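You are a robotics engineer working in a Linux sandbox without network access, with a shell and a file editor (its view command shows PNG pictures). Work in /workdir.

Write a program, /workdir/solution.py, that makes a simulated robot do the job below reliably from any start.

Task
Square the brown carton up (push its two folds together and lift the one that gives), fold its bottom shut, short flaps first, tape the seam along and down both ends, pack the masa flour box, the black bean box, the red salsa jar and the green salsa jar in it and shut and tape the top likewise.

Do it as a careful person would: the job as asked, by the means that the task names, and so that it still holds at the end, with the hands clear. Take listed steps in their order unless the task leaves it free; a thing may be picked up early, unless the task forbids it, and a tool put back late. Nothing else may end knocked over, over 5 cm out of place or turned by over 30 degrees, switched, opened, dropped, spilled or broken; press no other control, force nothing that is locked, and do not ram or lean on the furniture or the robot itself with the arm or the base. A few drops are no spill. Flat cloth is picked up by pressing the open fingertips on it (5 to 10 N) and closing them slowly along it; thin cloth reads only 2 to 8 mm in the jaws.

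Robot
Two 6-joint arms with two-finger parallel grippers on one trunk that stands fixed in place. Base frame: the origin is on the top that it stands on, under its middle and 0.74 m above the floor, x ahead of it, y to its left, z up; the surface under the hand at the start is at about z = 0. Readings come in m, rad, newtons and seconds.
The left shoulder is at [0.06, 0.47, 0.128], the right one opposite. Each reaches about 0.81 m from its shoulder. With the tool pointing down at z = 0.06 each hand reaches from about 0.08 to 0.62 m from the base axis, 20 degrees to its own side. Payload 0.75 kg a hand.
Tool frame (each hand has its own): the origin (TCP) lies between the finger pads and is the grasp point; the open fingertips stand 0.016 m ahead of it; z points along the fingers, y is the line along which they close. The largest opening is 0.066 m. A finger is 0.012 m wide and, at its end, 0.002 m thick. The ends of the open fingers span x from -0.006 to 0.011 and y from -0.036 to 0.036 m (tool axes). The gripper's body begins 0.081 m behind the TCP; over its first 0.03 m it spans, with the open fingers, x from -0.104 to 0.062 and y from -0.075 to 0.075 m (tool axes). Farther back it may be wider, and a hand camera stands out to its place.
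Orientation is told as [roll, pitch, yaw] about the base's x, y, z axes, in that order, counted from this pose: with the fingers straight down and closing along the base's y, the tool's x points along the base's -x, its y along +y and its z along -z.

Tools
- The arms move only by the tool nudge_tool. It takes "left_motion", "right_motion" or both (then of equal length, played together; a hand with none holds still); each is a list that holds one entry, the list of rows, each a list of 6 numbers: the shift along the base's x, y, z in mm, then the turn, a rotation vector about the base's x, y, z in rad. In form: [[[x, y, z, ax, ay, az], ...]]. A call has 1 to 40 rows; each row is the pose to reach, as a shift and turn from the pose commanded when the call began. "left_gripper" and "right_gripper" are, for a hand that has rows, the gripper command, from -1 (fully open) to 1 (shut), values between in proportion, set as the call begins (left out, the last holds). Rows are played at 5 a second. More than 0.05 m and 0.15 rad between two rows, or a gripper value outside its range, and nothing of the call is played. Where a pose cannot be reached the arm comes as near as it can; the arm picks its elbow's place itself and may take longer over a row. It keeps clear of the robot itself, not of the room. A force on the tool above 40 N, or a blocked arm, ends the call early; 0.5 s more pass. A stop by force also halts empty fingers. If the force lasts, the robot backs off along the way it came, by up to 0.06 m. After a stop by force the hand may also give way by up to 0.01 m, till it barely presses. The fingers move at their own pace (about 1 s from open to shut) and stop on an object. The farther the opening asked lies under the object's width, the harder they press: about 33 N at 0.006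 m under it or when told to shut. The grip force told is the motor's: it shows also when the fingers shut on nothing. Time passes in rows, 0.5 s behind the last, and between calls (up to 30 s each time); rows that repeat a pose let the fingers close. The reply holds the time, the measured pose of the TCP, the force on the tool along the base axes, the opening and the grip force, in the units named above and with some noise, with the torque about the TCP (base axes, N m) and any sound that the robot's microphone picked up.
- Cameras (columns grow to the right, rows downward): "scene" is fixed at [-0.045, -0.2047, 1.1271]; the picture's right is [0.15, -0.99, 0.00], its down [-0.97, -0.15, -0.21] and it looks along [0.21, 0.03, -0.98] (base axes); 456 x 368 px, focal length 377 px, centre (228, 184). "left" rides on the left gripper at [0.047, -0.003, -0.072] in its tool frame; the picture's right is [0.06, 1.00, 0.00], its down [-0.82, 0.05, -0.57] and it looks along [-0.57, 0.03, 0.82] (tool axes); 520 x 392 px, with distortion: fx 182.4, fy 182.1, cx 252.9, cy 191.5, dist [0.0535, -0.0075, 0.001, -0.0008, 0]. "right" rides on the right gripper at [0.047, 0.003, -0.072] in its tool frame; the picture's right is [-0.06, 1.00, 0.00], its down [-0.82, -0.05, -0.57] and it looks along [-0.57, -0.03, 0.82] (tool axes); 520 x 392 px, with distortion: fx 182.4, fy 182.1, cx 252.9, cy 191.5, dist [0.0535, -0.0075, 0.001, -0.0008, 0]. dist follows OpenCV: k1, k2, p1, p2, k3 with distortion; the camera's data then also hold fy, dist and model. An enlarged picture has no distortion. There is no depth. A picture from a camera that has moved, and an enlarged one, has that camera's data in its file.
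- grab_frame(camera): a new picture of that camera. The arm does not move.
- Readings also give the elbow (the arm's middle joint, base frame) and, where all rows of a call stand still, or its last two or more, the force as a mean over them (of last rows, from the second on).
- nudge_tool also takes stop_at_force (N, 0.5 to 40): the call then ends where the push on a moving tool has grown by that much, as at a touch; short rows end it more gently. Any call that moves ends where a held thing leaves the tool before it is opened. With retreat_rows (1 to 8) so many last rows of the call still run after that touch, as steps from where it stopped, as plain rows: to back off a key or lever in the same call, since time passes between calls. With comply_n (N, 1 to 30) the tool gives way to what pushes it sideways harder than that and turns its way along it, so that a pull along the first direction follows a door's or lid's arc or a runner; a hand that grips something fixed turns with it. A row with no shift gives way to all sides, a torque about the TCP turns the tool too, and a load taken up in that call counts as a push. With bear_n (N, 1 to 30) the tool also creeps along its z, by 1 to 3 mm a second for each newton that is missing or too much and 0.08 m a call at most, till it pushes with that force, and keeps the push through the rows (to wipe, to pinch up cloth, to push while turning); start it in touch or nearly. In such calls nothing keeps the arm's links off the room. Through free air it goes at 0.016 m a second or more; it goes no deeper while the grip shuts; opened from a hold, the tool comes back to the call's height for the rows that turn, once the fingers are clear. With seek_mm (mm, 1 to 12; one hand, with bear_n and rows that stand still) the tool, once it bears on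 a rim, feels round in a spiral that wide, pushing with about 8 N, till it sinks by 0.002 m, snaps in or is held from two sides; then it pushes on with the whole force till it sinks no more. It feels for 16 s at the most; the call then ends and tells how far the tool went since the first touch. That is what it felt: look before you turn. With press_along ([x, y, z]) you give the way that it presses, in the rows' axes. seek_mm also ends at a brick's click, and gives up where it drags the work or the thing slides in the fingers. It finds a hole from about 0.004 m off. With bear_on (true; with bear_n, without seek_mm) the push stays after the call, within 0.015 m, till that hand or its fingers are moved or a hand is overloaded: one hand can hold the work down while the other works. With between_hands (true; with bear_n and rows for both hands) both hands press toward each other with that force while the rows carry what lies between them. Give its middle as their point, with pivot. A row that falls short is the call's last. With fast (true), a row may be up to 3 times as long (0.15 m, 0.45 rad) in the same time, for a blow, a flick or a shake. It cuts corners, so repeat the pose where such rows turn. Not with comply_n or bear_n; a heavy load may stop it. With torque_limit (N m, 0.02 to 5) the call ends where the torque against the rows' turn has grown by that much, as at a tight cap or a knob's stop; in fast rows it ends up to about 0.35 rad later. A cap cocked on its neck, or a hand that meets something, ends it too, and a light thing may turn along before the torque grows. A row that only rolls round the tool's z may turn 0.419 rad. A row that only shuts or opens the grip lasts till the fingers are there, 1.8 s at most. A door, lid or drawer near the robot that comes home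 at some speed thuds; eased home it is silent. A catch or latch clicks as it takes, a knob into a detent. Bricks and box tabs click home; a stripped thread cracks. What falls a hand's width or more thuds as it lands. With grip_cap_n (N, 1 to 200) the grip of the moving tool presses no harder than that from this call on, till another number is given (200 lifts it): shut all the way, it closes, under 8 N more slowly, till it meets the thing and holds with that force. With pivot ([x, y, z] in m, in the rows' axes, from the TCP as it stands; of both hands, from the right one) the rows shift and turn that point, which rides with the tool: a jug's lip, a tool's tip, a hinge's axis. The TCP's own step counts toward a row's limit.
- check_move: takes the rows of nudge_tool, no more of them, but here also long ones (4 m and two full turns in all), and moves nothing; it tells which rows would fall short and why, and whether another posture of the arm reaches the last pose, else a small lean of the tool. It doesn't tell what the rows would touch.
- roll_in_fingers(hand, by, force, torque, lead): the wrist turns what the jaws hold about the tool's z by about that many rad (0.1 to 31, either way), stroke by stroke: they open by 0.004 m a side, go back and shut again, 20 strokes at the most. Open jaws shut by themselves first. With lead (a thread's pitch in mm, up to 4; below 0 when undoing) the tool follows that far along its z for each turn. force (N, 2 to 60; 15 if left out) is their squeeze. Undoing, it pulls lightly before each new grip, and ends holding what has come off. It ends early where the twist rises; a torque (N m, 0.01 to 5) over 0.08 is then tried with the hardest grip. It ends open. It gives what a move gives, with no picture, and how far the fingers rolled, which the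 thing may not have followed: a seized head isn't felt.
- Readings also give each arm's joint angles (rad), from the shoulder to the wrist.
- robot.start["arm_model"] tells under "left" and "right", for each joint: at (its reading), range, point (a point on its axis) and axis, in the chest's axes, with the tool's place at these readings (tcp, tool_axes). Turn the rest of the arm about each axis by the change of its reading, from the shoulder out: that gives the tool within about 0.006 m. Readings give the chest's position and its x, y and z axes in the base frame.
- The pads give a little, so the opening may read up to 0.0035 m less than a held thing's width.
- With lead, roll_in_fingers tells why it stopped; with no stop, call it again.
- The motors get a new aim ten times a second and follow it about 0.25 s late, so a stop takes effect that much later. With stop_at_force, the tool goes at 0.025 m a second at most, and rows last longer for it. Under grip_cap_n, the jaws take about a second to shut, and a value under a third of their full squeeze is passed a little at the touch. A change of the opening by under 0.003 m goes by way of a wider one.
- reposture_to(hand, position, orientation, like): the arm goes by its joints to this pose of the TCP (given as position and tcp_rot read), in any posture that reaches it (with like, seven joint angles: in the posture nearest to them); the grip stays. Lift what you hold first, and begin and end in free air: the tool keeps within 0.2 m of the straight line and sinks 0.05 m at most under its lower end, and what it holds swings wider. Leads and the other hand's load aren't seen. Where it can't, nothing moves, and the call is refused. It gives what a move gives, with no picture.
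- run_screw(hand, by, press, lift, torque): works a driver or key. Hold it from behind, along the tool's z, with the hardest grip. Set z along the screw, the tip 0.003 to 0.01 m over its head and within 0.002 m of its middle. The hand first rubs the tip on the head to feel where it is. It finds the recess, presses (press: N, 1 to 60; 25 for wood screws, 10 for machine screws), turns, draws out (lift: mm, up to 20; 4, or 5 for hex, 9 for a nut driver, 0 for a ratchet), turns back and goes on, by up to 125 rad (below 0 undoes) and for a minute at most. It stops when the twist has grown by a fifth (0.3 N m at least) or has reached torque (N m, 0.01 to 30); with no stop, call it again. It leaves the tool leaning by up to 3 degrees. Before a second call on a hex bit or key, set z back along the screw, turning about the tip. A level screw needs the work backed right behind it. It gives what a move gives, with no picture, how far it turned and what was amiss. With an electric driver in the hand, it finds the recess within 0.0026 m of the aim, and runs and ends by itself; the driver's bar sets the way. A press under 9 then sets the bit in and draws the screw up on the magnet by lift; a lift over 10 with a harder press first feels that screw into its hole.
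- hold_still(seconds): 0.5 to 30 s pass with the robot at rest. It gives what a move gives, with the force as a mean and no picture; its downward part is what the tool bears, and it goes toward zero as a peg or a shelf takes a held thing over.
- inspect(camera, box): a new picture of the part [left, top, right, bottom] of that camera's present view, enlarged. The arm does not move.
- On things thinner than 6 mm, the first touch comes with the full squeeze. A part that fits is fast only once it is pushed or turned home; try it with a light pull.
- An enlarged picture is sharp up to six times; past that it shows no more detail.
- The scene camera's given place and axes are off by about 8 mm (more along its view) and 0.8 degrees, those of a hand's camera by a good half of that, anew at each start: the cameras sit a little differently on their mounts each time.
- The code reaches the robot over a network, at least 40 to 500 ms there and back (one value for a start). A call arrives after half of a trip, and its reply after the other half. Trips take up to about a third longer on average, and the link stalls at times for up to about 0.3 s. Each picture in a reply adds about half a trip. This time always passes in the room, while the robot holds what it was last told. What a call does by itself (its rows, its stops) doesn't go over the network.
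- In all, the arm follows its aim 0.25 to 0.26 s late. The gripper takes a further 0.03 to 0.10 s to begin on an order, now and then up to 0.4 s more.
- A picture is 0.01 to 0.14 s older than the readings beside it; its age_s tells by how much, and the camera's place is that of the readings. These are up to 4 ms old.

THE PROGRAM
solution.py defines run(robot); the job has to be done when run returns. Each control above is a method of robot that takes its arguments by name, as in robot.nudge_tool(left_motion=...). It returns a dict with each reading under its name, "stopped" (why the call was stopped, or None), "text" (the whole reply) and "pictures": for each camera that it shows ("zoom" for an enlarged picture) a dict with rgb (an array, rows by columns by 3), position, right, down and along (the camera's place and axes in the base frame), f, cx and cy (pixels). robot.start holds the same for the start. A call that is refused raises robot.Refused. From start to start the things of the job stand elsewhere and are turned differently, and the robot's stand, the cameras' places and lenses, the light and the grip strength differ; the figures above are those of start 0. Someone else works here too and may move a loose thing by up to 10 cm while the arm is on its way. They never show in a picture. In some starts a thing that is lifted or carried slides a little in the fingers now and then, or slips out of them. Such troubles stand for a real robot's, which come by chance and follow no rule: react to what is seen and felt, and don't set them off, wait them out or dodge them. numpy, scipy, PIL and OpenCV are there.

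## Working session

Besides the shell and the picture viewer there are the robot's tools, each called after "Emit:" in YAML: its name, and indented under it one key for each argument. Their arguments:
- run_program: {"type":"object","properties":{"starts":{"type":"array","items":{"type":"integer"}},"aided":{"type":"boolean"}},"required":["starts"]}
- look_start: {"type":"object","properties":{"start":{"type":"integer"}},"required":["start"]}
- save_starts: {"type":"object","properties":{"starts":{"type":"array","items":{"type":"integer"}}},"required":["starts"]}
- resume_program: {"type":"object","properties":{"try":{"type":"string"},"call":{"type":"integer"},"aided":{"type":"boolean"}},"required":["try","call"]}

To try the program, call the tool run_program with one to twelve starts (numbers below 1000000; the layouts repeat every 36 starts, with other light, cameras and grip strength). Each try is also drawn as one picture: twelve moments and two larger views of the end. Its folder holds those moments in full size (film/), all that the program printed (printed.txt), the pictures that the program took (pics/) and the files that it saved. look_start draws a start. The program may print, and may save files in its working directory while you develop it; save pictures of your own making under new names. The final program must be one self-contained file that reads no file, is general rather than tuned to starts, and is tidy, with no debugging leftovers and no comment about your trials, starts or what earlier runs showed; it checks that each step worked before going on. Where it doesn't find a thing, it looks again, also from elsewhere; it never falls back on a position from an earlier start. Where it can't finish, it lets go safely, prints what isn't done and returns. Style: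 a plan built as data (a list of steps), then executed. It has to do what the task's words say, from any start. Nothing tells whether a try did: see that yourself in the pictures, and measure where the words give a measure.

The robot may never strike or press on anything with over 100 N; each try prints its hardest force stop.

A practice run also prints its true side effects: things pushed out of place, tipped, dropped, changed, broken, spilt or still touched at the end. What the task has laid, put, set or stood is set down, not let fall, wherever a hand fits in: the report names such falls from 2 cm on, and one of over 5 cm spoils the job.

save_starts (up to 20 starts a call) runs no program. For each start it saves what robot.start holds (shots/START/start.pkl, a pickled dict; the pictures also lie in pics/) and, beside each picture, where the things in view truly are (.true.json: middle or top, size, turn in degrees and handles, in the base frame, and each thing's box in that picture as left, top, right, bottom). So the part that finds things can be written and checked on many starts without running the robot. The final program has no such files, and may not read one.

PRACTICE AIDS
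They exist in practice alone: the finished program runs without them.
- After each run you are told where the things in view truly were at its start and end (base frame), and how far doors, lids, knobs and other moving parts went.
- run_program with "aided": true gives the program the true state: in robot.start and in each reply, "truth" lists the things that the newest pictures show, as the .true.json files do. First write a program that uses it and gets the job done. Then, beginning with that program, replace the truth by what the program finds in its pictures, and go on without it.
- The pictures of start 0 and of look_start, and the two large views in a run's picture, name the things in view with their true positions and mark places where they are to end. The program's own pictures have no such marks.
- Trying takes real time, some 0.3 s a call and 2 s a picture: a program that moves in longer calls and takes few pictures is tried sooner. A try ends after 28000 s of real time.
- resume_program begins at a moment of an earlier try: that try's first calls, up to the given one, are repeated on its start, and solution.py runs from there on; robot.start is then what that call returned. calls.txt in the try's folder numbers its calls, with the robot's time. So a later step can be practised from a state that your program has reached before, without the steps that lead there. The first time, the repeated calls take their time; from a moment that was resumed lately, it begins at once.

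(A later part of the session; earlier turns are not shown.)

Emit:
run_program:
  starts: [16,40,53,42,15,17,12,6]
  aided: true

```text
start 16: the program ran to its end; ended at 629 s after 406 calls; force stops 6, the hardest at 48 N; side effects: none; picture: runs/087_start16/film.png
truly, at the start (base frame, m): masa flour box middle [0.346, -0.14, 0.038], turned 103.0 degrees; brown carton inside top [0.038, -0.266, 0.079], turned -81.0 degrees; black bean box middle [0.239, 0.041, 0.033], turned -162.0 degrees; red salsa jar middle [0.044, -0.085, 0.036], turned -89.0 degrees; green salsa jar middle [0.331, -0.004, 0.036], turned 170.0 degrees; red tape gun middle [0.325, -0.411, 0.029], turned -84.0 degrees; brown carton back top flap middle [0.194, -0.392, 0.011], turned to 0.0 degrees (shut 90.0, open 0.0); brown carton back wall middle [0.107, -0.407, 0.011], turned to 178.0 degrees (shut 90.0, open 0.0); brown carton front top flap middle [0.17, -0.244, 0.002], turned to 0.0 degrees (shut 90.0, open 0.0); brown carton left top flap middle [0.161, -0.215, 0.008], turned to 0.0 degrees (shut 90.0, open 0.0); brown carton back bottom flap middle [0.019, -0.421, 0.011], turned to 0.0 degrees (shut 90.0, open 0.0); carton leaflet middle [0.571, -0.289, 0.133], turned -76.0 degrees; brown carton left wall middle [0.078, -0.229, 0.008], turned to 2.0 degrees (shut 90.0, open 0.0); brown carton front bottom flap middle [-0.005, -0.273, 0.002], turned to 0.0 degrees (shut 90.0, open 0.0); brown carton left bottom flap middle [-0.006, -0.243, 0.008], turned to 0.0 degrees (shut 90.0, open 0.0)
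truly, at the end (base frame, m): brown carton middle [0.238, 0.252, 0.002], turned -97.0 degrees; masa flour box middle [0.418, 0.362, 0.038], turned 155.0 degrees; black bean box middle [0.431, 0.551, 0.033], turned 12.0 degrees; red salsa jar middle [0.442, 0.453, 0.036], turned 75.0 degrees; brown carton left wall middle [0.245, 0.313, 0.065], turned to 52.7 degrees (shut 90.0, open 0.0); brown carton left top flap middle [0.329, 0.302, 0.064], turned to 1.3 degrees (shut 90.0, open 0.0); brown carton left bottom flap middle [0.161, 0.323, 0.065], turned to 0.0 degrees (shut 90.0, open 0.0); brown carton back wall middle [0.227, 0.162, 0.125], turned to 127.3 degrees (shut 90.0, open 0.0); red tape gun middle [0.325, -0.411, 0.029], turned -84.0 degrees; brown carton back top flap middle [0.316, 0.152, 0.125], turned to 0.2 degrees (shut 90.0, open 0.0); brown carton back bottom flap middle [0.139, 0.172, 0.125], turned to 0.2 degrees (shut 90.0, open 0.0); brown carton front top flap middle [0.326, 0.242, 0.002], turned to 0.0 degrees (shut 90.0, open 0.0); brown carton front bottom flap middle [0.15, 0.262, 0.002], turned to 0.3 degrees (shut 90.0, open 0.0); brown carton right wall middle [0.22, 0.101, 0.062], turned to 52.7 degrees (shut 90.0, open 0.0); brown carton right top flap middle [0.305, 0.092, 0.062], turned to -0.0 degrees (shut 90.0, open 0.0); brown carton right bottom flap middle [0.136, 0.111, 0.062], turned to 0.0 degrees (shut 90.0, open 0.0)
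truly, parts that move: brown carton back top flap turns from 90 (shut) to 0 (open) degrees: 0 at the start, 0 to 0.2 on the way, 0.2 at the end; brown carton back wall turns from 90 (shut) to 0 (open) degrees: 178 at the start, 60.8 to 178 on the way, 127.3 at the end; brown carton front top flap turns from 90 (shut) to 0 (open) degrees: 0 at the start, 0 to 0.1 on the way, 0 at the end; brown carton left top flap turns from 90 (shut) to 0 (open) degrees: 0 at the start, 0 to 1.3 on the way, 1.3 at the end; brown carton back bottom flap turns from 90 (shut) to 0 (open) degrees: 0 at the start, 0 to 0.2 on the way, 0.2 at the end; brown carton left wall turns from 90 (shut) to 0 (open) degrees: 2 at the start, 2 to 119.2 on the way, 52.7 at the end; brown carton front bottom flap turns from 90 (shut) to 0 (open) degrees: 0 at the start, 0 to 0.4 on the way, 0.3 at the end; brown carton left bottom flap turns from 90 (shut) to 0 (open) degrees: 0 at the start, 0 to 0 on the way, 0 at the end
Could not square the carton up and stand it on its top: a move ended early (stopped in row 21 (right hand): the force on the tool passed its limit at 41 N (the readings are from after the stop); the commanded pose is now the measured one).
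While backing off: a move ended early (stopped in row 1 (left hand): the force on the tool passed its limit at 48 N (the readings are from after the stop); the commanded pose is now the measured one).
Could not square the carton up and stand it on its top: a move ended early (stopped in row 22 (right hand): the force on the tool passed its limit at 40 N (the readings are from after the stop); the commanded pose is now the measured one).
Could not square the carton up and stand it on its top: a move ended early (stopped in row 23 (right hand): the force on the tool passed its limit at 40 N (the readings are from after the stop); the commanded pose is now the measured one).
While backing off: a move ended early (stopped in row 1 (left hand): the force on the tool passed its limit at 46 N (the readings are from after the stop); the commanded pose is now the measured one).
Could not square the carton up and stand it on its top: the right arm cannot reach [0.236 0.183 0.152].
While backing off: a move ended early (stopped in row 1 (left hand): the force on the tool passed its limit at 47 N (the readings are from after the stop); the commanded pose is now the measured one).
Not done: square the carton up and stand it on its top 406

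start 40: the program ran to its end; ended at 626 s after 358 calls; force stops 3, the hardest at 41 N; side effects: none; picture: runs/087_start40/film.png
truly, at the start (base frame, m): masa flour box middle [0.286, -0.074, 0.038], turned 124.0 degrees; brown carton inside top [0.052, -0.245, 0.079], turned -90.0 degrees; black bean box middle [0.337, -0.205, 0.033], turned -3.0 degrees; red salsa jar middle [0.184, 0.087, 0.036], turned 50.0 degrees; green salsa jar middle [0.148, -0.031, 0.036], turned -75.0 degrees; red tape gun middle [0.315, -0.443, 0.029], turned -86.0 degrees; brown carton back top flap middle [0.186, -0.395, 0.011], turned to 0.0 degrees (shut 90.0, open 0.0); carton leaflet middle [0.531, -0.3, 0.133], turned -90.0 degrees; brown carton back wall middle [0.097, -0.395, 0.011], turned to 178.0 degrees (shut 90.0, open 0.0); brown carton front top flap middle [0.186, -0.245, 0.002], turned to 0.0 degrees (shut 90.0, open 0.0); brown carton left top flap middle [0.182, -0.215, 0.008], turned to 0.0 degrees (shut 90.0, open 0.0); brown carton back bottom flap middle [0.008, -0.395, 0.011], turned to 0.0 degrees (shut 90.0, open 0.0)
truly, at the end (base frame, m): brown carton middle [0.253, 0.256, 0.002], turned -76.0 degrees; masa flour box middle [0.446, 0.446, 0.038], turned 176.0 degrees; brown carton inside top [0.21, 0.245, 0.079], turned -76.0 degrees; black bean box middle [0.43, 0.349, 0.033], turned 162.0 degrees; red salsa jar middle [0.411, 0.638, 0.036], turned 148.0 degrees; brown carton left wall middle [0.238, 0.313, 0.063], turned to 50.5 degrees (shut 90.0, open 0.0); brown carton left top flap middle [0.32, 0.335, 0.063], turned to 0.0 degrees (shut 90.0, open 0.0); brown carton back wall middle [0.277, 0.164, 0.121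], turned to 129.5 degrees (shut 90.0, open 0.0); brown carton left bottom flap middle [0.156, 0.292, 0.063], turned to 0.0 degrees (shut 90.0, open 0.0); brown carton back top flap middle [0.363, 0.186, 0.121], turned to 0.2 degrees (shut 90.0, open 0.0); red tape gun middle [0.315, -0.443, 0.029], turned -86.0 degrees; brown carton back bottom flap middle [0.191, 0.142, 0.121], turned to 0.2 degrees (shut 90.0, open 0.0); brown carton front top flap middle [0.339, 0.279, 0.002], turned to 1.0 degrees (shut 90.0, open 0.0); brown carton front bottom flap middle [0.167, 0.234, 0.002], turned to 0.5 degrees (shut 90.0, open 0.0); brown carton right wall middle [0.291, 0.107, 0.06], turned to 50.5 degrees (shut 90.0, open 0.0); brown carton right top flap middle [0.374, 0.128, 0.06], turned to -0.0 degrees (shut 90.0, open 0.0)
truly, parts that move: brown carton back top flap turns from 90 (shut) to 0 (open) degrees: 0 at the start, 0 to 0.2 on the way, 0.2 at the end; brown carton back wall turns from 90 (shut) to 0 (open) degrees: 178 at the start, 60.2 to 178 on the way, 129.5 at the end; brown carton front top flap turns from 90 (shut) to 0 (open) degrees: 0 at the start, 0 to 1 on the way, 1 at the end; brown carton left top flap turns from 90 (shut) to 0 (open) degrees: 0 at the start, 0 to 0 on the way, 0 at the end; brown carton back bottom flap turns from 90 (shut) to 0 (open) degrees: 0 at the start, 0 to 0.2 on the way, 0.2 at the end; brown carton left wall turns from 90 (shut) to 0 (open) degrees: 2 at the start, 2 to 119.8 on the way, 50.5 at the end; brown carton front bottom flap turns from 90 (shut) to 0 (open) degrees: 0 at the start, 0 to 0.5 on the way, 0.5 at the end; brown carton left bottom flap turns from 90 (shut) to 0 (open) degrees: 0 at the start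, 0 to 0 on the way, 0 at the end
Could not square the carton up and stand it on its top: a move ended early (stopped in row 21 (right hand): the force on the tool passed its limit at 41 N (the readings are from after the stop); the commanded pose is now the measured one).
Could not square the carton up and stand it on its top: a move ended early (stopped in row 22 (right hand): the force on the tool passed its limit at 40 N (the readings are from after the stop); the commanded pose is now the measured one).
Could not square the carton up and stand it on its top: a move ended early (stopped in row 23 (right hand): the force on the tool passed its limit at 40 N (the readings are from after the stop); the commanded pose is now the measured one).
Could not square the carton up and stand it on its top: a move ended early (out of reach).
Not done: square the carton up and stand it on its top 358

start 53: the program ran to its end; ended at 524 s after 336 calls; force stops 4, the hardest at 51 N; side effects: none; picture: runs/087_start53/film.png
truly, at the start (base frame, m): masa flour box middle [0.302, -0.113, 0.038], turned 38.0 degrees; brown carton inside top [0.002, -0.195, 0.079], turned -90.0 degrees; black bean box middle [0.257, 0.129, 0.033], turned 61.0 degrees; red salsa jar middle [0.136, -0.005, 0.036], turned 74.0 degrees; green salsa jar middle [0.171, 0.116, 0.036], turned -176.0 degrees; red tape gun middle [0.265, -0.393, 0.029], turned -86.0 degrees; carton leaflet middle [0.481, -0.25, 0.133], turned -90.0 degrees; brown carton back top flap middle [0.136, -0.345, 0.011], turned to 0.0 degrees (shut 90.0, open 0.0); brown carton back wall middle [0.047, -0.345, 0.011], turned to 178.0 degrees (shut 90.0, open 0.0); brown carton front top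 flap middle [0.136, -0.195, 0.002], turned to 0.0 degrees (shut 90.0, open 0.0); brown carton left top flap middle [0.132, -0.165, 0.008], turned to 0.0 degrees (shut 90.0, open 0.0)
truly, at the end (base frame, m): brown carton middle [0.246, 0.252, 0.002], turned -94.0 degrees; masa flour box middle [0.423, 0.36, 0.038], turned 151.0 degrees; brown carton inside top [0.202, 0.255, 0.079], turned -94.0 degrees; black bean box middle [0.431, 0.545, 0.033], turned -169.0 degrees; red salsa jar middle [0.438, 0.449, 0.036], turned 152.0 degrees; green salsa jar middle [0.403, 0.64, 0.036], turned -80.0 degrees; red tape gun middle [0.273, -0.391, 0.029], turned -93.0 degrees; brown carton left wall middle [0.248, 0.284, 0.022], turned to 12.4 degrees (shut 90.0, open 0.0); brown carton left bottom flap middle [0.163, 0.29, 0.022], turned to 0.0 degrees (shut 90.0, open 0.0); brown carton left top flap middle [0.333, 0.279, 0.021], turned to 0.7 degrees (shut 90.0, open 0.0); brown carton front bottom flap middle [0.157, 0.258, 0.002], turned to 0.1 degrees (shut 90.0, open 0.0); brown carton front top flap middle [0.335, 0.246, 0.002], turned to 0.1 degrees (shut 90.0, open 0.0); brown carton back wall middle [0.237, 0.106, 0.038], turned to 167.6 degrees (shut 90.0, open 0.0); carton leaflet middle [0.481, -0.25, 0.133], turned -90.0 degrees; brown carton back bottom flap middle [0.148, 0.112, 0.038], turned to 0.0 degrees (shut 90.0, open 0.0); brown carton back top flap middle [0.325, 0.1, 0.038], turned to -0.0 degrees (shut 90.0, open 0.0)
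truly, parts that move: brown carton back top flap turns from 90 (shut) to 0 (open) degrees: 0 at the start, 0 to 0 on the way, -0 at the end; brown carton back wall turns from 90 (shut) to 0 (open) degrees: 178 at the start, 96.3 to 178 on the way, 167.6 at the end; brown carton front top flap turns from 90 (shut) to 0 (open) degrees: 0 at the start, 0 to 0.1 on the way, 0.1 at the end; brown carton left top flap turns from 90 (shut) to 0 (open) degrees: 0 at the start, 0 to 0.7 on the way, 0.7 at the end; brown carton back bottom flap turns from 90 (shut) to 0 (open) degrees: 0 at the start, 0 to 0 on the way, 0 at the end; brown carton left wall turns from 90 (shut) to 0 (open) degrees: 2 at the start, 2 to 83.8 on the way, 12.4 at the end; brown carton front bottom flap turns from 90 (shut) to 0 (open) degrees: 0 at the start, 0 to 0.1 on the way, 0.1 at the end; brown carton left bottom flap turns from 90 (shut) to 0 (open) degrees: 0 at the start, 0 to 0 on the way, 0 at the end
Could not square the carton up and stand it on its top: a move ended early (stopped in row 22 (right hand): the force on the tool passed its limit at 40 N (the readings are from after the stop); the commanded pose is now the measured one).
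Could not square the carton up and stand it on its top: the right arm cannot reach [0.245 0.175 0.152].
While backing off: a move ended early (stopped in row 1 (left hand): the force on the tool passed its limit at 51 N (the readings are from after the stop); the commanded pose is now the measured one).
Could not square the carton up and stand it on its top: the right arm cannot reach [0.246 0.18  0.151].
While backing off: a move ended early (stopped in row 1 (left hand): the force on the tool passed its limit at 48 N (the readings are from after the stop); the commanded pose is now the measured one).
Could not square the carton up and stand it on its top: the right arm cannot reach [0.246 0.177 0.151].
While backing off: a move ended early (stopped in row 1 (left hand): the force on the tool passed its limit at 49 N (the readings are from after the stop); the commanded pose is now the measured one).
Not done: square the carton up and stand it on its top 336

start 42: the program ran to its end; ended at 908 s after 471 calls; force stops 3, the hardest at 52 N; side effects: none; picture: runs/087_start42/film.png
truly, at the start (base frame, m): masa flour box middle [0.25, -0.184, 0.038], turned -104.0 degrees; brown carton inside top [0.002, -0.263, 0.079], turned -95.0 degrees; black bean box middle [0.305, -0.28, 0.033], turned -4.0 degrees; red salsa jar middle [0.148, 0.073, 0.036], turned 179.0 degrees; green salsa jar middle [0.015, -0.109, 0.036], turned -179.0 degrees; carton leaflet middle [0.479, -0.291, 0.133], turned -89.0 degrees; red tape gun middle [0.278, -0.497, 0.029], turned -81.0 degrees; brown carton back top flap middle [0.122, -0.425, 0.011], turned to 0.0 degrees (shut 90.0, open 0.0); brown carton front top flap middle [0.135, -0.275,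 0.002], turned to 0.0 degrees (shut 90.0, open 0.0); brown carton left top flap middle [0.134, -0.245, 0.008], turned to 0.0 degrees (shut 90.0, open 0.0); brown carton back wall middle [0.033, -0.417, 0.011], turned to 178.0 degrees (shut 90.0, open 0.0)
truly, at the end (base frame, m): brown carton middle [0.282, 0.2, 0.002], turned -57.0 degrees; masa flour box middle [0.424, 0.453, 0.038], turned -3.0 degrees; black bean box middle [0.406, 0.361, 0.033], turned 163.0 degrees; green salsa jar middle [0.415, 0.553, 0.036], turned -9.0 degrees; brown carton left top flap middle [0.314, 0.307, 0.071], turned to -0.0 degrees (shut 90.0, open 0.0); brown carton left wall middle [0.243, 0.261, 0.071], turned to 62.6 degrees (shut 90.0, open 0.0); brown carton left bottom flap middle [0.171, 0.216, 0.071], turned to 0.0 degrees (shut 90.0, open 0.0); brown carton back top flap middle [0.394, 0.19, 0.139], turned to 0.1 degrees (shut 90.0, open 0.0); brown carton back wall middle [0.319, 0.142, 0.139], turned to 117.4 degrees (shut 90.0, open 0.0); red tape gun middle [0.278, -0.497, 0.029], turned -81.0 degrees; brown carton back bottom flap middle [0.244, 0.095, 0.139], turned to 0.1 degrees (shut 90.0, open 0.0); brown carton front top flap middle [0.357, 0.248, 0.002], turned to 0.2 degrees (shut 90.0, open 0.0); brown carton front bottom flap middle [0.207, 0.153, 0.002], turned to 1.1 degrees (shut 90.0, open 0.0); carton leaflet middle [0.501, -0.301, 0.133], turned -95.0 degrees; brown carton right top flap middle [0.429, 0.127, 0.069], turned to -0.0 degrees (shut 90.0, open 0.0); brown carton right wall middle [0.358, 0.081, 0.069], turned to 62.6 degrees (shut 90.0, open 0.0)
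truly, parts that move: brown carton back top flap turns from 90 (shut) to 0 (open) degrees: 0 at the start, 0 to 0.1 on the way, 0.1 at the end; brown carton front top flap turns from 90 (shut) to 0 (open) degrees: 0 at the start, 0 to 0.2 on the way, 0.2 at the end; brown carton left top flap turns from 90 (shut) to 0 (open) degrees: 0 at the start, 0 to 0 on the way, -0 at the end; brown carton back wall turns from 90 (shut) to 0 (open) degrees: 178 at the start, 57.2 to 178 on the way, 117.4 at the end; brown carton left wall turns from 90 (shut) to 0 (open) degrees: 2 at the start, 2 to 122.8 on the way, 62.6 at the end; brown carton back bottom flap turns from 90 (shut) to 0 (open) degrees: 0 at the start, 0 to 0.1 on the way, 0.1 at the end; brown carton front bottom flap turns from 90 (shut) to 0 (open) degrees: 0 at the start, 0 to 1.2 on the way, 1.1 at the end; brown carton left bottom flap turns from 90 (shut) to 0 (open) degrees: 0 at the start, 0 to 0 on the way, 0 at the end
Could not square the carton up and stand it on its top: the right arm cannot reach [0.234 0.184 0.154].
While backing off: a move ended early (stopped in row 1 (left hand): the force on the tool passed its limit at 48 N (the readings are from after the stop); the commanded pose is now the measured one).
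Could not square the carton up and stand it on its top: a move ended early (stopped in row 23 (left hand): the force on the tool passed its limit at 49 N (the readings are from after the stop); the commanded pose is now the measured one).
Could not square the carton up and stand it on its top: a move ended early (stopped in row 23 (right hand): the arm was blocked (hand on something outside); the commanded pose is now the measured one).
While backing off: a move ended early (stopped in row 1 (left hand): the force on the tool passed its limit at 52 N (the readings are from after the stop); the commanded pose is now the measured one).
Could not square the carton up and stand it on its top: a move ended early (out of reach).
Not done: square the carton up and stand it on its top 471

start 15: the program ran to its end; ended at 414 s after 254 calls; force stops 0; side effects: none; picture: runs/087_start15/film.png
truly, at the start (base frame, m): masa flour box middle [0.293, -0.026, 0.038], turned 36.0 degrees; brown carton inside top [0.028, -0.247, 0.079], turned -108.0 degrees; black bean box middle [0.33, -0.18, 0.033], turned 165.0 degrees; red salsa jar middle [0.167, -0.005, 0.036], turned 108.0 degrees; green salsa jar middle [0.149, 0.11, 0.036], turned -12.0 degrees; red tape gun middle [0.284, -0.395, 0.029], turned -82.0 degrees; carton leaflet middle [0.485, -0.303, 0.133], turned -91.0 degrees; brown carton back top flap middle [0.11, -0.43, 0.011], turned to 0.0 degrees (shut 90.0, open 0.0); brown carton front top flap middle [0.155, -0.287, 0.002], turned to 0.0 degrees (shut 90.0, open 0.0); brown carton left top flap middle [0.161, -0.257, 0.008], turned to 0.0 degrees (shut 90.0, open 0.0); brown carton back wall middle [0.025, -0.403, 0.011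], turned to 178.0 degrees (shut 90.0, open 0.0); brown carton left wall middle [0.08, -0.232, 0.008], turned to 2.0 degrees (shut 90.0, open 0.0)
truly, at the end (base frame, m): brown carton middle [0.217, 0.289, 0.002], turned -88.0 degrees; masa flour box middle [0.44, 0.447, 0.038], turned 176.0 degrees; brown carton inside top [0.173, 0.287, 0.079], turned -88.0 degrees; black bean box middle [0.423, 0.351, 0.033], turned -18.0 degrees; red salsa jar middle [0.435, 0.544, 0.036], turned -156.0 degrees; green salsa jar middle [0.404, 0.638, 0.036], turned 97.0 degrees; red tape gun middle [0.284, -0.395, 0.029], turned -82.0 degrees; brown carton left wall middle [0.216, 0.326, 0.036], turned to 24.2 degrees (shut 90.0, open 0.0); brown carton left top flap middle [0.3, 0.33, 0.036], turned to 0.0 degrees (shut 90.0, open 0.0); brown carton left bottom flap middle [0.131, 0.322, 0.036], turned to 0.0 degrees (shut 90.0, open 0.0); brown carton front top flap middle [0.306, 0.292, 0.002], turned to 0.1 degrees (shut 90.0, open 0.0); brown carton back wall middle [0.223, 0.152, 0.067], turned to 155.8 degrees (shut 90.0, open 0.0); brown carton back top flap middle [0.312, 0.156, 0.067], turned to 0.0 degrees (shut 90.0, open 0.0); brown carton front bottom flap middle [0.128, 0.285, 0.002], turned to 0.1 degrees (shut 90.0, open 0.0); brown carton back bottom flap middle [0.134, 0.148, 0.067], turned to 0.0 degrees (shut 90.0, open 0.0); carton leaflet middle [0.485, -0.303, 0.133], turned -91.0 degrees
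truly, parts that move: brown carton back top flap turns from 90 (shut) to 0 (open) degrees: 0 at the start, 0 to 0 on the way, 0 at the end; brown carton front top flap turns from 90 (shut) to 0 (open) degrees: 0 at the start, 0 to 0.1 on the way, 0.1 at the end; brown carton left top flap turns from 90 (shut) to 0 (open) degrees: 0 at the start, 0 to 0 on the way, 0 at the end; brown carton back wall turns from 90 (shut) to 0 (open) degrees: 178 at the start, 81.4 to 178 on the way, 155.8 at the end; brown carton left wall turns from 90 (shut) to 0 (open) degrees: 2 at the start, 2 to 98.6 on the way, 24.2 at the end; brown carton back bottom flap turns from 90 (shut) to 0 (open) degrees: 0 at the start, 0 to 0 on the way, 0 at the end; brown carton front bottom flap turns from 90 (shut) to 0 (open) degrees: 0 at the start, 0 to 0.1 on the way, 0.1 at the end; brown carton left bottom flap turns from 90 (shut) to 0 (open) degrees: 0 at the start, 0 to 0 on the way, 0 at the end
Could not square the carton up and stand it on its top: a move ended early (out of reach).
Could not square the carton up and stand it on its top: a move ended early (out of reach).
Could not square the carton up and stand it on its top: a move ended early (out of reach).
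Could not square the carton up and stand it on its top: a move ended early (out of reach).
Not done: square the carton up and stand it on its top 254

start 17: the program ran to its end; ended at 447 s after 292 calls; force stops 2, the hardest at 47 N; side effects: none; picture: runs/087_start17/film.png
truly, at the start (base frame, m): masa flour box middle [0.302, -0.113, 0.038], turned 38.0 degrees; brown carton inside top [0.002, -0.195, 0.079], turned -90.0 degrees; black bean box middle [0.257, 0.129, 0.033], turned 61.0 degrees; red salsa jar middle [0.136, -0.005, 0.036], turned 74.0 degrees; green salsa jar middle [0.171, 0.116, 0.036], turned -176.0 degrees; red tape gun middle [0.265, -0.393, 0.029], turned -86.0 degrees; carton leaflet middle [0.481, -0.25, 0.133], turned -90.0 degrees; brown carton back top flap middle [0.136, -0.345, 0.011], turned to 0.0 degrees (shut 90.0, open 0.0)
truly, at the end (base frame, m): brown carton middle [0.218, 0.242, 0.002], turned -82.0 degrees; masa flour box middle [0.423, 0.351, 0.038], turned 161.0 degrees; brown carton inside top [0.173, 0.236, 0.079], turned -82.0 degrees; red salsa jar middle [0.441, 0.448, 0.036], turned 150.0 degrees; green salsa jar middle [0.402, 0.641, 0.036], turned -90.0 degrees; red tape gun middle [0.275, -0.392, 0.029], turned -97.0 degrees; brown carton left top flap middle [0.297, 0.29, 0.037], turned to -0.0 degrees (shut 90.0, open 0.0); brown carton left wall middle [0.213, 0.279, 0.037], turned to 24.8 degrees (shut 90.0, open 0.0); brown carton left bottom flap middle [0.128, 0.268, 0.037], turned to -0.1 degrees (shut 90.0, open 0.0); brown carton front top flap middle [0.306, 0.253, 0.002], turned to 0.3 degrees (shut 90.0, open 0.0); brown carton back top flap middle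 [0.324, 0.119, 0.069], turned to -1.0 degrees (shut 90.0, open 0.0); brown carton back wall middle [0.236, 0.107, 0.069], turned to 155.2 degrees (shut 90.0, open 0.0); brown carton front bottom flap middle [0.13, 0.23, 0.002], turned to 1.1 degrees (shut 90.0, open 0.0); brown carton back bottom flap middle [0.148, 0.095, 0.069], turned to 0.1 degrees (shut 90.0, open 0.0); carton leaflet middle [0.482, -0.25, 0.133], turned -90.0 degrees; brown carton right top flap middle [0.325, 0.081, 0.034], turned to 0.6 degrees (shut 90.0, open 0.0)
truly, parts that move: brown carton back top flap turns from 90 (shut) to 0 (open) degrees: 0 at the start, -2.1 to 0 on the way, -1 at the end; brown carton back wall turns from 90 (shut) to 0 (open) degrees: 178 at the start, 104.9 to 178 on the way, 155.2 at the end; brown carton front top flap turns from 90 (shut) to 0 (open) degrees: 0 at the start, 0 to 0.3 on the way, 0.3 at the end; brown carton left top flap turns from 90 (shut) to 0 (open) degrees: 0 at the start, 0 to 0 on the way, -0 at the end; brown carton back bottom flap turns from 90 (shut) to 0 (open) degrees: 0 at the start, 0 to 0.1 on the way, 0.1 at the end; brown carton left wall turns from 90 (shut) to 0 (open) degrees: 2 at the start, 2 to 75.2 on the way, 24.8 at the end; brown carton front bottom flap turns from 90 (shut) to 0 (open) degrees: 0 at the start, 0 to 1.1 on the way, 1.1 at the end; brown carton left bottom flap turns from 90 (shut) to 0 (open) degrees: 0 at the start, -0.1 to 0 on the way, -0.1 at the end
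Could not square the carton up and stand it on its top: a move ended early (stopped in row 24 (left hand): the force on the tool passed its limit at 47 N (the readings are from after the stop); the commanded pose is now the measured one).
Could not square the carton up and stand it on its top: a move ended early (stopped in row 21 (right hand): the force on the tool passed its limit at 40 N (the readings are from after the stop); the commanded pose is now the measured one).
Could not square the carton up and stand it on its top: a move ended early (out of reach).
Could not square the carton up and stand it on its top: a move ended early (out of reach).
Not done: square the carton up and stand it on its top 292

start 12: the program ran to its end; ended at 466 s after 309 calls; force stops 4, the hardest at 41 N; side effects: none; picture: runs/087_start12/film.png
truly, at the start (base frame, m): masa flour box middle [0.329, 0.057, 0.038], turned -37.0 degrees; brown carton inside top [0.04, -0.238, 0.079], turned -96.0 degrees; black bean box middle [0.274, -0.071, 0.033], turned -43.0 degrees; red salsa jar middle [0.225, 0.136, 0.036], turned -159.0 degrees; green salsa jar middle [0.134, -0.01, 0.036], turned 113.0 degrees; red tape gun middle [0.286, -0.384, 0.029], turned -83.0 degrees; carton leaflet middle [0.502, -0.249, 0.133], turned -96.0 degrees; brown carton back top flap middle [0.156, -0.402, 0.011], turned to 0.0 degrees (shut 90.0, open 0.0); brown carton front top flap middle [0.173, -0.253, 0.002], turned to 0.0 degrees (shut 90.0, open 0.0); brown carton back wall middle [0.068, -0.392, 0.011], turned to 178.0 degrees (shut 90.0, open 0.0); brown carton left top flap middle [0.172, -0.222, 0.008], turned to 0.0 degrees (shut 90.0, open 0.0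); brown carton left wall middle [0.088, -0.213, 0.008], turned to 2.0 degrees (shut 90.0, open 0.0)
truly, at the end (base frame, m): brown carton middle [0.292, 0.083, 0.002], turned -83.0 degrees; masa flour box middle [0.442, 0.542, 0.038], turned 11.0 degrees; brown carton inside top [0.248, 0.078, 0.079], turned -83.0 degrees; black bean box middle [0.426, 0.347, 0.033], turned -19.0 degrees; green salsa jar middle [0.451, 0.444, 0.036], turned -166.0 degrees; red tape gun middle [0.292, -0.387, 0.029], turned -88.0 degrees; brown carton left wall middle [0.288, 0.118, 0.032], turned to 20.5 degrees (shut 90.0, open 0.0); brown carton left top flap middle [0.372, 0.128, 0.032], turned to 0.0 degrees (shut 90.0, open 0.0); brown carton left bottom flap middle [0.203, 0.108, 0.032], turned to 0.0 degrees (shut 90.0, open 0.0); carton leaflet middle [0.502, -0.249, 0.133], turned -96.0 degrees; brown carton right bottom flap middle [0.228, -0.102, 0.028], turned to -0.4 degrees (shut 90.0, open 0.0); brown carton front top flap middle [0.38, 0.093, 0.002], turned to -0.0 degrees (shut 90.0, open 0.0); brown carton front bottom flap middle [0.204, 0.072, 0.002], turned to 0.2 degrees (shut 90.0, open 0.0); brown carton back bottom flap middle [0.22, -0.067, 0.058], turned to 0.1 degrees (shut 90.0, open 0.0); brown carton right wall middle [0.312, -0.092, 0.028], turned to 20.5 degrees (shut 90.0, open 0.0); brown carton back wall middle [0.308, -0.057, 0.058], turned to 159.5 degrees (shut 90.0, open 0.0)
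truly, parts that move: brown carton back top flap turns from 90 (shut) to 0 (open) degrees: 0 at the start, 0 to 0.1 on the way, -0 at the end; brown carton front top flap turns from 90 (shut) to 0 (open) degrees: 0 at the start, 0 to 0.1 on the way, -0 at the end; brown carton back wall turns from 90 (shut) to 0 (open) degrees: 178 at the start, 122.2 to 178 on the way, 159.5 at the end; brown carton left top flap turns from 90 (shut) to 0 (open) degrees: 0 at the start, 0 to 0 on the way, 0 at the end; brown carton left wall turns from 90 (shut) to 0 (open) degrees: 2 at the start, 2 to 57.8 on the way, 20.5 at the end; brown carton back bottom flap turns from 90 (shut) to 0 (open) degrees: 0 at the start, 0 to 0.1 on the way, 0.1 at the end; brown carton front bottom flap turns from 90 (shut) to 0 (open) degrees: 0 at the start, 0 to 0.2 on the way, 0.2 at the end; brown carton left bottom flap turns from 90 (shut) to 0 (open) degrees: 0 at the start, 0 to 0 on the way, 0 at the end
Could not square the carton up and stand it on its top: a move ended early (stopped in row 23 (right hand): the force on the tool passed its limit at 40 N (the readings are from after the stop); the commanded pose is now the measured one).
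Could not square the carton up and stand it on its top: a move ended early (stopped in row 21 (right hand): the force on the tool passed its limit at 40 N (the readings are from after the stop); the commanded pose is now the measured one).
Could not square the carton up and stand it on its top: a move ended early (stopped in row 22 (right hand): the force on the tool passed its limit at 41 N (the readings are from after the stop); the commanded pose is now the measured one).
Could not square the carton up and stand it on its top: a move ended early (stopped in row 23 (right hand): the force on the tool passed its limit at 40 N (the readings are from after the stop); the commanded pose is now the measured one).
Not done: square the carton up and stand it on its top 309

start 6: the program ran to its end; ended at 705 s after 372 calls; force stops 4, the hardest at 50 N; side effects: none; picture: runs/087_start6/film.png
truly, at the start (base frame, m): masa flour box middle [0.25, -0.184, 0.038], turned -104.0 degrees; brown carton inside top [0.002, -0.263, 0.079], turned -95.0 degrees; black bean box middle [0.305, -0.28, 0.033], turned -4.0 degrees; red salsa jar middle [0.148, 0.073, 0.036], turned 179.0 degrees; green salsa jar middle [0.015, -0.109, 0.036], turned -179.0 degrees; carton leaflet middle [0.479, -0.291, 0.133], turned -89.0 degrees; brown carton left top flap middle [0.134, -0.245, 0.008], turned to 0.0 degrees (shut 90.0, open 0.0); brown carton front top flap middle [0.135, -0.275, 0.002], turned to 0.0 degrees (shut 90.0, open 0.0); red tape gun middle [0.278, -0.497, 0.029], turned -81.0 degrees; brown carton back top flap middle [0.121, -0.425, 0.011], turned to 0.0 degrees (shut 90.0, open 0.0); brown carton left wall middle [0.049, -0.237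, 0.008], turned to 2.0 degrees (shut 90.0, open 0.0); brown carton back wall middle [0.033, -0.417, 0.011], turned to 178.0 degrees (shut 90.0, open 0.0)
truly, at the end (base frame, m): brown carton middle [0.239, 0.28, 0.002], turned -75.0 degrees; masa flour box middle [0.427, 0.454, 0.038], turned -2.0 degrees; brown carton inside top [0.196, 0.269, 0.079], turned -75.0 degrees; black bean box middle [0.409, 0.36, 0.033], turned 163.0 degrees; green salsa jar middle [0.418, 0.555, 0.036], turned -14.0 degrees; brown carton left wall middle [0.224, 0.338, 0.064], turned to 51.5 degrees (shut 90.0, open 0.0); brown carton left top flap middle [0.306, 0.359, 0.064], turned to 0.0 degrees (shut 90.0, open 0.0); brown carton back wall middle [0.263, 0.19, 0.123], turned to 128.6 degrees (shut 90.0, open 0.0); brown carton back top flap middle [0.349, 0.212, 0.123], turned to 0.2 degrees (shut 90.0, open 0.0); brown carton left bottom flap middle [0.142, 0.316, 0.064], turned to 0.0 degrees (shut 90.0, open 0.0); brown carton back bottom flap middle [0.177, 0.167, 0.123], turned to 0.1 degrees (shut 90.0, open 0.0); red tape gun middle [0.28, -0.496, 0.029], turned -83.0 degrees; brown carton front top flap middle [0.325, 0.302, 0.002], turned to 1.0 degrees (shut 90.0, open 0.0); brown carton front bottom flap middle [0.153, 0.257, 0.002], turned to 0.9 degrees (shut 90.0, open 0.0); brown carton right wall middle [0.278, 0.132, 0.061], turned to 51.4 degrees (shut 90.0, open 0.0); brown carton right top flap middle [0.36, 0.153, 0.061], turned to 0.0 degrees (shut 90.0, open 0.0)
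truly, parts that move: brown carton left top flap turns from 90 (shut) to 0 (open) degrees: 0 at the start, 0 to 0 on the way, 0 at the end; brown carton front top flap turns from 90 (shut) to 0 (open) degrees: 0 at the start, 0 to 1 on the way, 1 at the end; brown carton back top flap turns from 90 (shut) to 0 (open) degrees: 0 at the start, 0 to 0.2 on the way, 0.2 at the end; brown carton left wall turns from 90 (shut) to 0 (open) degrees: 2 at the start, 2 to 121.8 on the way, 51.5 at the end; brown carton back wall turns from 90 (shut) to 0 (open) degrees: 178 at the start, 58.2 to 178 on the way, 128.6 at the end; brown carton back bottom flap turns from 90 (shut) to 0 (open) degrees: 0 at the start, 0 to 0.1 on the way, 0.1 at the end; brown carton front bottom flap turns from 90 (shut) to 0 (open) degrees: 0 at the start, 0 to 0.9 on the way, 0.9 at the end; brown carton left bottom flap turns from 90 (shut) to 0 (open) degrees: 0 at the start, 0 to 0 on the way, 0 at the end
Could not square the carton up and stand it on its top: a move ended early (stopped in row 21 (right hand): the force on the tool passed its limit at 41 N (the readings are from after the stop); the commanded pose is now the measured one).
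While backing off: a move ended early (stopped in row 1 (left hand): the force on the tool passed its limit at 50 N (the readings are from after the stop); the commanded pose is now the measured one).
Could not square the carton up and stand it on its top: a move ended early (stopped in row 21 (right hand): the force on the tool passed its limit at 40 N (the readings are from after the stop); the commanded pose is now the measured one).
Could not square the carton up and stand it on its top: a move ended early (stopped in row 23 (right hand): the force on the tool passed its limit at 40 N (the readings are from after the stop); the commanded pose is now the measured one).
Could not square the carton up and stand it on its top: a move ended early (out of reach).
Not done: square the carton up and stand it on its top 372
```

```bash
cd /workdir; for s in 16 12; do grep -a "push_folds\|find_tube\|FAILSTATE\|PRINT" runs/087_start$s/log.txt | grep -av "settle\|travel" | head -24 | cut -c1-230 | sed 's/square_up\/push_folds\///; s/push_folds\///' ; echo; done
```

```text
[155 261s]     feel_table/move L [0.231, 0.264, 0.026] err [0.9, 1.6, -0.5] F [1.3, -0.5, 4.7] gap 12.4
[156 262s]     feel_table/move L [0.231, 0.265, 0.024] err [0.4, 2.0, -0.1] F [1.6, -0.1, 4.1] gap 12.4
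[157 263s]     feel_table/move L [0.231, 0.264, 0.021] err [0.6, 1.7, -1.0] F [1.1, -0.4, 3.1] gap 12.4
[158 264s]     feel_table/move L [0.23, 0.264, 0.019] err [-0.0, 1.2, -0.9] F [1.7, -2.4, 3.3] gap 12.4
[159 265s]     feel_table/move L [0.23, 0.264, 0.018] err [-0.3, 1.0, -0.3] F [1.9, -1.4, 4.2] gap 12.4
[160 265s]     feel_table/move L [0.23, 0.264, 0.017] err [-0.5, 1.3, 0.7] F [-1.4, 4.4, 12.2] gap 11.8
[161 266s]     feel_table/move L [0.23, 0.264, 0.017] err [-0.5, 1.4, 2.5] F [-4.2, 9.3, 21.2] gap 11.2
[162 267s]     feel_table/move L [0.231, 0.264, 0.025] err [1.0, 1.1, 0.3] F [-1.6, 1.1, -5.3] gap 12.7
[163 268s]     feel_table/move R [0.21, -0.114, 0.042] err [-0.1, -1.0, 1.1] F [0.0, 1.6, 3.1] gap 65.9
[164 269s]     feel_table/move R [0.21, -0.114, 0.039] err [0.0, -0.7, 0.4] F [0.1, 1.3, 3.6] gap 65.9
[165 270s]     feel_table/move R [0.21, -0.113, 0.038] err [0.1, -0.4, 0.9] F [0.0, 1.6, 4.0] gap 65.9
[166 271s]     feel_table/move R [0.211, -0.114, 0.035] err [0.5, -0.7, -0.2] F [0.3, 0.6, 3.7] gap 65.9
[167 272s]     feel_table/move R [0.211, -0.113, 0.033] err [0.4, -0.3, -0.1] F [0.0, 1.1, 3.3] gap 65.9
[168 273s]     feel_table/move R [0.21, -0.114, 0.032] err [0.3, -0.8, 0.7] F [-0.2, -2.7, 10.0] gap 65.7
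[169 274s]     feel_table/move R [0.21, -0.113, 0.032] err [0.3, -0.6, 2.7] F [-1.1, -4.3, 14.1] gap 65.9
[170 275s]     feel_table/move R [0.211, -0.113, 0.041] err [0.8, -0.6, 1.5] F [0.1, -0.2, -4.2] gap 65.9
[171 276s]     move_both L [0.231, 0.257, 0.02] err [1.0, -0.3, 0.8] F [-2.1, 2.3, 2.4] gap 12.7 R [0.211, -0.109, 0.041] err [0.8, -0.9, 0.4] F [-2.0, -5.0, 1.0] gap 65.9
[175 279s]     move_both L [0.231, 0.247, 0.02] err [2.0, 2.7, 0.9] F [-4.7, 7.2, 1.9] gap 12.8 R [0.212, -0.097, 0.039] err [0.3, -4.0, -1.9] F [-3.0, -9.0, 1.8] gap 65.9
[176 282s]     move R [0.217, -0.078, 0.107] err [4.5, -6.7, -3.8] F [1.4, -7.4, -4.8] gap 65.9
[177 289s]     move R [0.21, -0.115, 0.06] err [0.1, -1.7, -0.3] F [-0.1, 0.2, 2.3] gap 65.9
[178 294s]     move R [0.225, 0.052, 0.153] err [5.4, -6.1, 1.4] F [-3.6, -19.1, 1.9] gap 65.9
[179 296s]     move L [0.235, 0.303, 0.09] err [2.4, -0.8, 0.7] F [-1.2, -1.1, -5.3] gap 12.7
[181 301s]     move R [0.224, 0.112, 0.135] err [2.4, 2.5, 13.8] F [-0.9, -5.9, 5.1] gap 65.9
[182 305s]     move R [0.212, -0.072, 0.179] err [-0.3, -1.7, -0.5] F [3.8, 6.9, 0.8] gap 65.9

[154 255s]     feel_table/move L [0.249, 0.234, 0.024] err [-0.0, 0.9, -1.9] F [1.3, -0.7, 4.2] gap 11.5
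[155 256s]     feel_table/move L [0.249, 0.234, 0.023] err [-0.1, 0.8, -1.3] F [1.1, -1.5, 4.9] gap 11.5
[156 257s]     feel_table/move L [0.249, 0.234, 0.02] err [0.2, 0.9, -1.7] F [2.0, -0.6, 3.5] gap 11.5
[157 257s]     feel_table/move L [0.249, 0.234, 0.019] err [-0.8, 1.0, -1.6] F [-0.8, -2.3, 3.1] gap 11.5
[158 258s]     feel_table/move L [0.249, 0.233, 0.017] err [-0.7, 0.3, -1.1] F [1.0, -1.7, 3.8] gap 11.5
[159 259s]     feel_table/move L [0.249, 0.233, 0.017] err [-0.5, 0.2, 0.6] F [-1.4, 1.9, 9.2] gap 11.2
[160 260s]     feel_table/move L [0.249, 0.233, 0.016] err [-0.5, 0.2, 2.2] F [-2.3, 6.3, 15.2] gap 11.1
[161 261s]     feel_table/move L [0.252, 0.234, 0.024] err [2.3, 0.7, -0.3] F [-1.6, 1.5, -5.6] gap 11.7
[162 262s]     feel_table/move R [0.182, -0.138, 0.041] err [0.3, -0.8, 0.3] F [-0.9, 0.7, 4.0] gap 66.2
[163 263s]     feel_table/move R [0.182, -0.138, 0.039] err [0.7, -1.0, -0.3] F [-0.5, 0.4, 3.8] gap 66.2
[164 264s]     feel_table/move R [0.182, -0.138, 0.037] err [0.7, -1.2, -0.2] F [-0.9, 1.4, 3.2] gap 66.2
[165 265s]     feel_table/move R [0.182, -0.139, 0.035] err [0.7, -1.3, -0.0] F [-0.2, 1.1, 3.0] gap 66.2
[166 266s]     feel_table/move R [0.183, -0.138, 0.033] err [0.9, -0.9, -0.0] F [-0.2, 1.0, 3.6] gap 66.2
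[167 266s]     feel_table/move R [0.183, -0.139, 0.032] err [1.1, -1.3, 1.1] F [-0.4, -2.4, 10.2] gap 66.2
[168 267s]     feel_table/move R [0.184, -0.137, 0.041] err [2.6, -0.3, 0.8] F [-0.2, 0.0, -4.2] gap 66.2
[169 268s]     move_both L [0.251, 0.227, 0.02] err [2.3, -1.2, 0.9] F [-1.8, 2.3, 2.4] gap 11.7 R [0.183, -0.131, 0.041] err [0.6, 0.8, -0.2] F [0.0, -5.5, 0.2] gap 66.2
[173 272s]     move_both L [0.247, 0.217, 0.019] err [1.3, 2.7, -0.1] F [-4.7, 6.9, 4.6] gap 11.7 R [0.186, -0.12, 0.039] err [0.7, -2.2, -1.8] F [-0.9, -8.5, 1.6] gap 66.2
[174 275s]     move R [0.191, -0.103, 0.107] err [1.4, -7.5, -4.6] F [-0.1, -8.7, -3.5] gap 66.2
[175 282s]     move R [0.181, -0.139, 0.061] err [-0.0, -1.4, 0.2] F [-0.9, 1.4, 3.1] gap 66.2
[176 287s]     move R [0.212, -0.017, 0.167] err [-0.7, -48.4, 14.6] F [0.6, 2.3, 5.3] gap 66.2 !! ['stopped in row 23 (right hand): the force on the tool passed its limit at 40 N (the readings are from after 
[176 287s] PRINT Could not square the carton up and stand it on its top: a move ended early (stopped in row 23 (right hand): the force on the tool passed its limit at 40 N (the readings are from after the stop); the commanded pose
[179 287s] FAILSTATE left [253.8, 220.3, 22.7] F [-2.4, 3.4, 3.0] right [211.8, -17.2, 167.0] F [0.6, 2.3, 5.3] [228.0, 77.0, 89.5, 78.5] backW=122 leftW=58 rightW=58
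[192 307s] SEE find_tube True [0.99] cpu 0.8 [ 0.24   0.1   -0.095  0.373] backW=157 leftW=23 rightW=23
[195 317s]     feel_table/move L [0.254, 0.228, 0.026] err [-1.3, 1.4, 0.0] F [0.5, -1.9, 4.0] gap 12.0
```

```bash
cd /workdir && python - <<'E'
import glob,cv2,numpy as np
ims=[]
for s in (16,12):
    n=sorted(int(f.split('fail')[1].split('_')[0]) for f in glob.glob('runs/087_start%d/fail*_scene.png'%s))[0]
    ims.append(np.hstack([cv2.resize(cv2.imread('runs/087_start%d/fail%d_%s.png'%(s,n,c)),(440,340)) for c in ('scene','left','right')]))
cv2.imwrite('tmp/m.png',np.vstack(ims))
E
```

```text
(no output)
```

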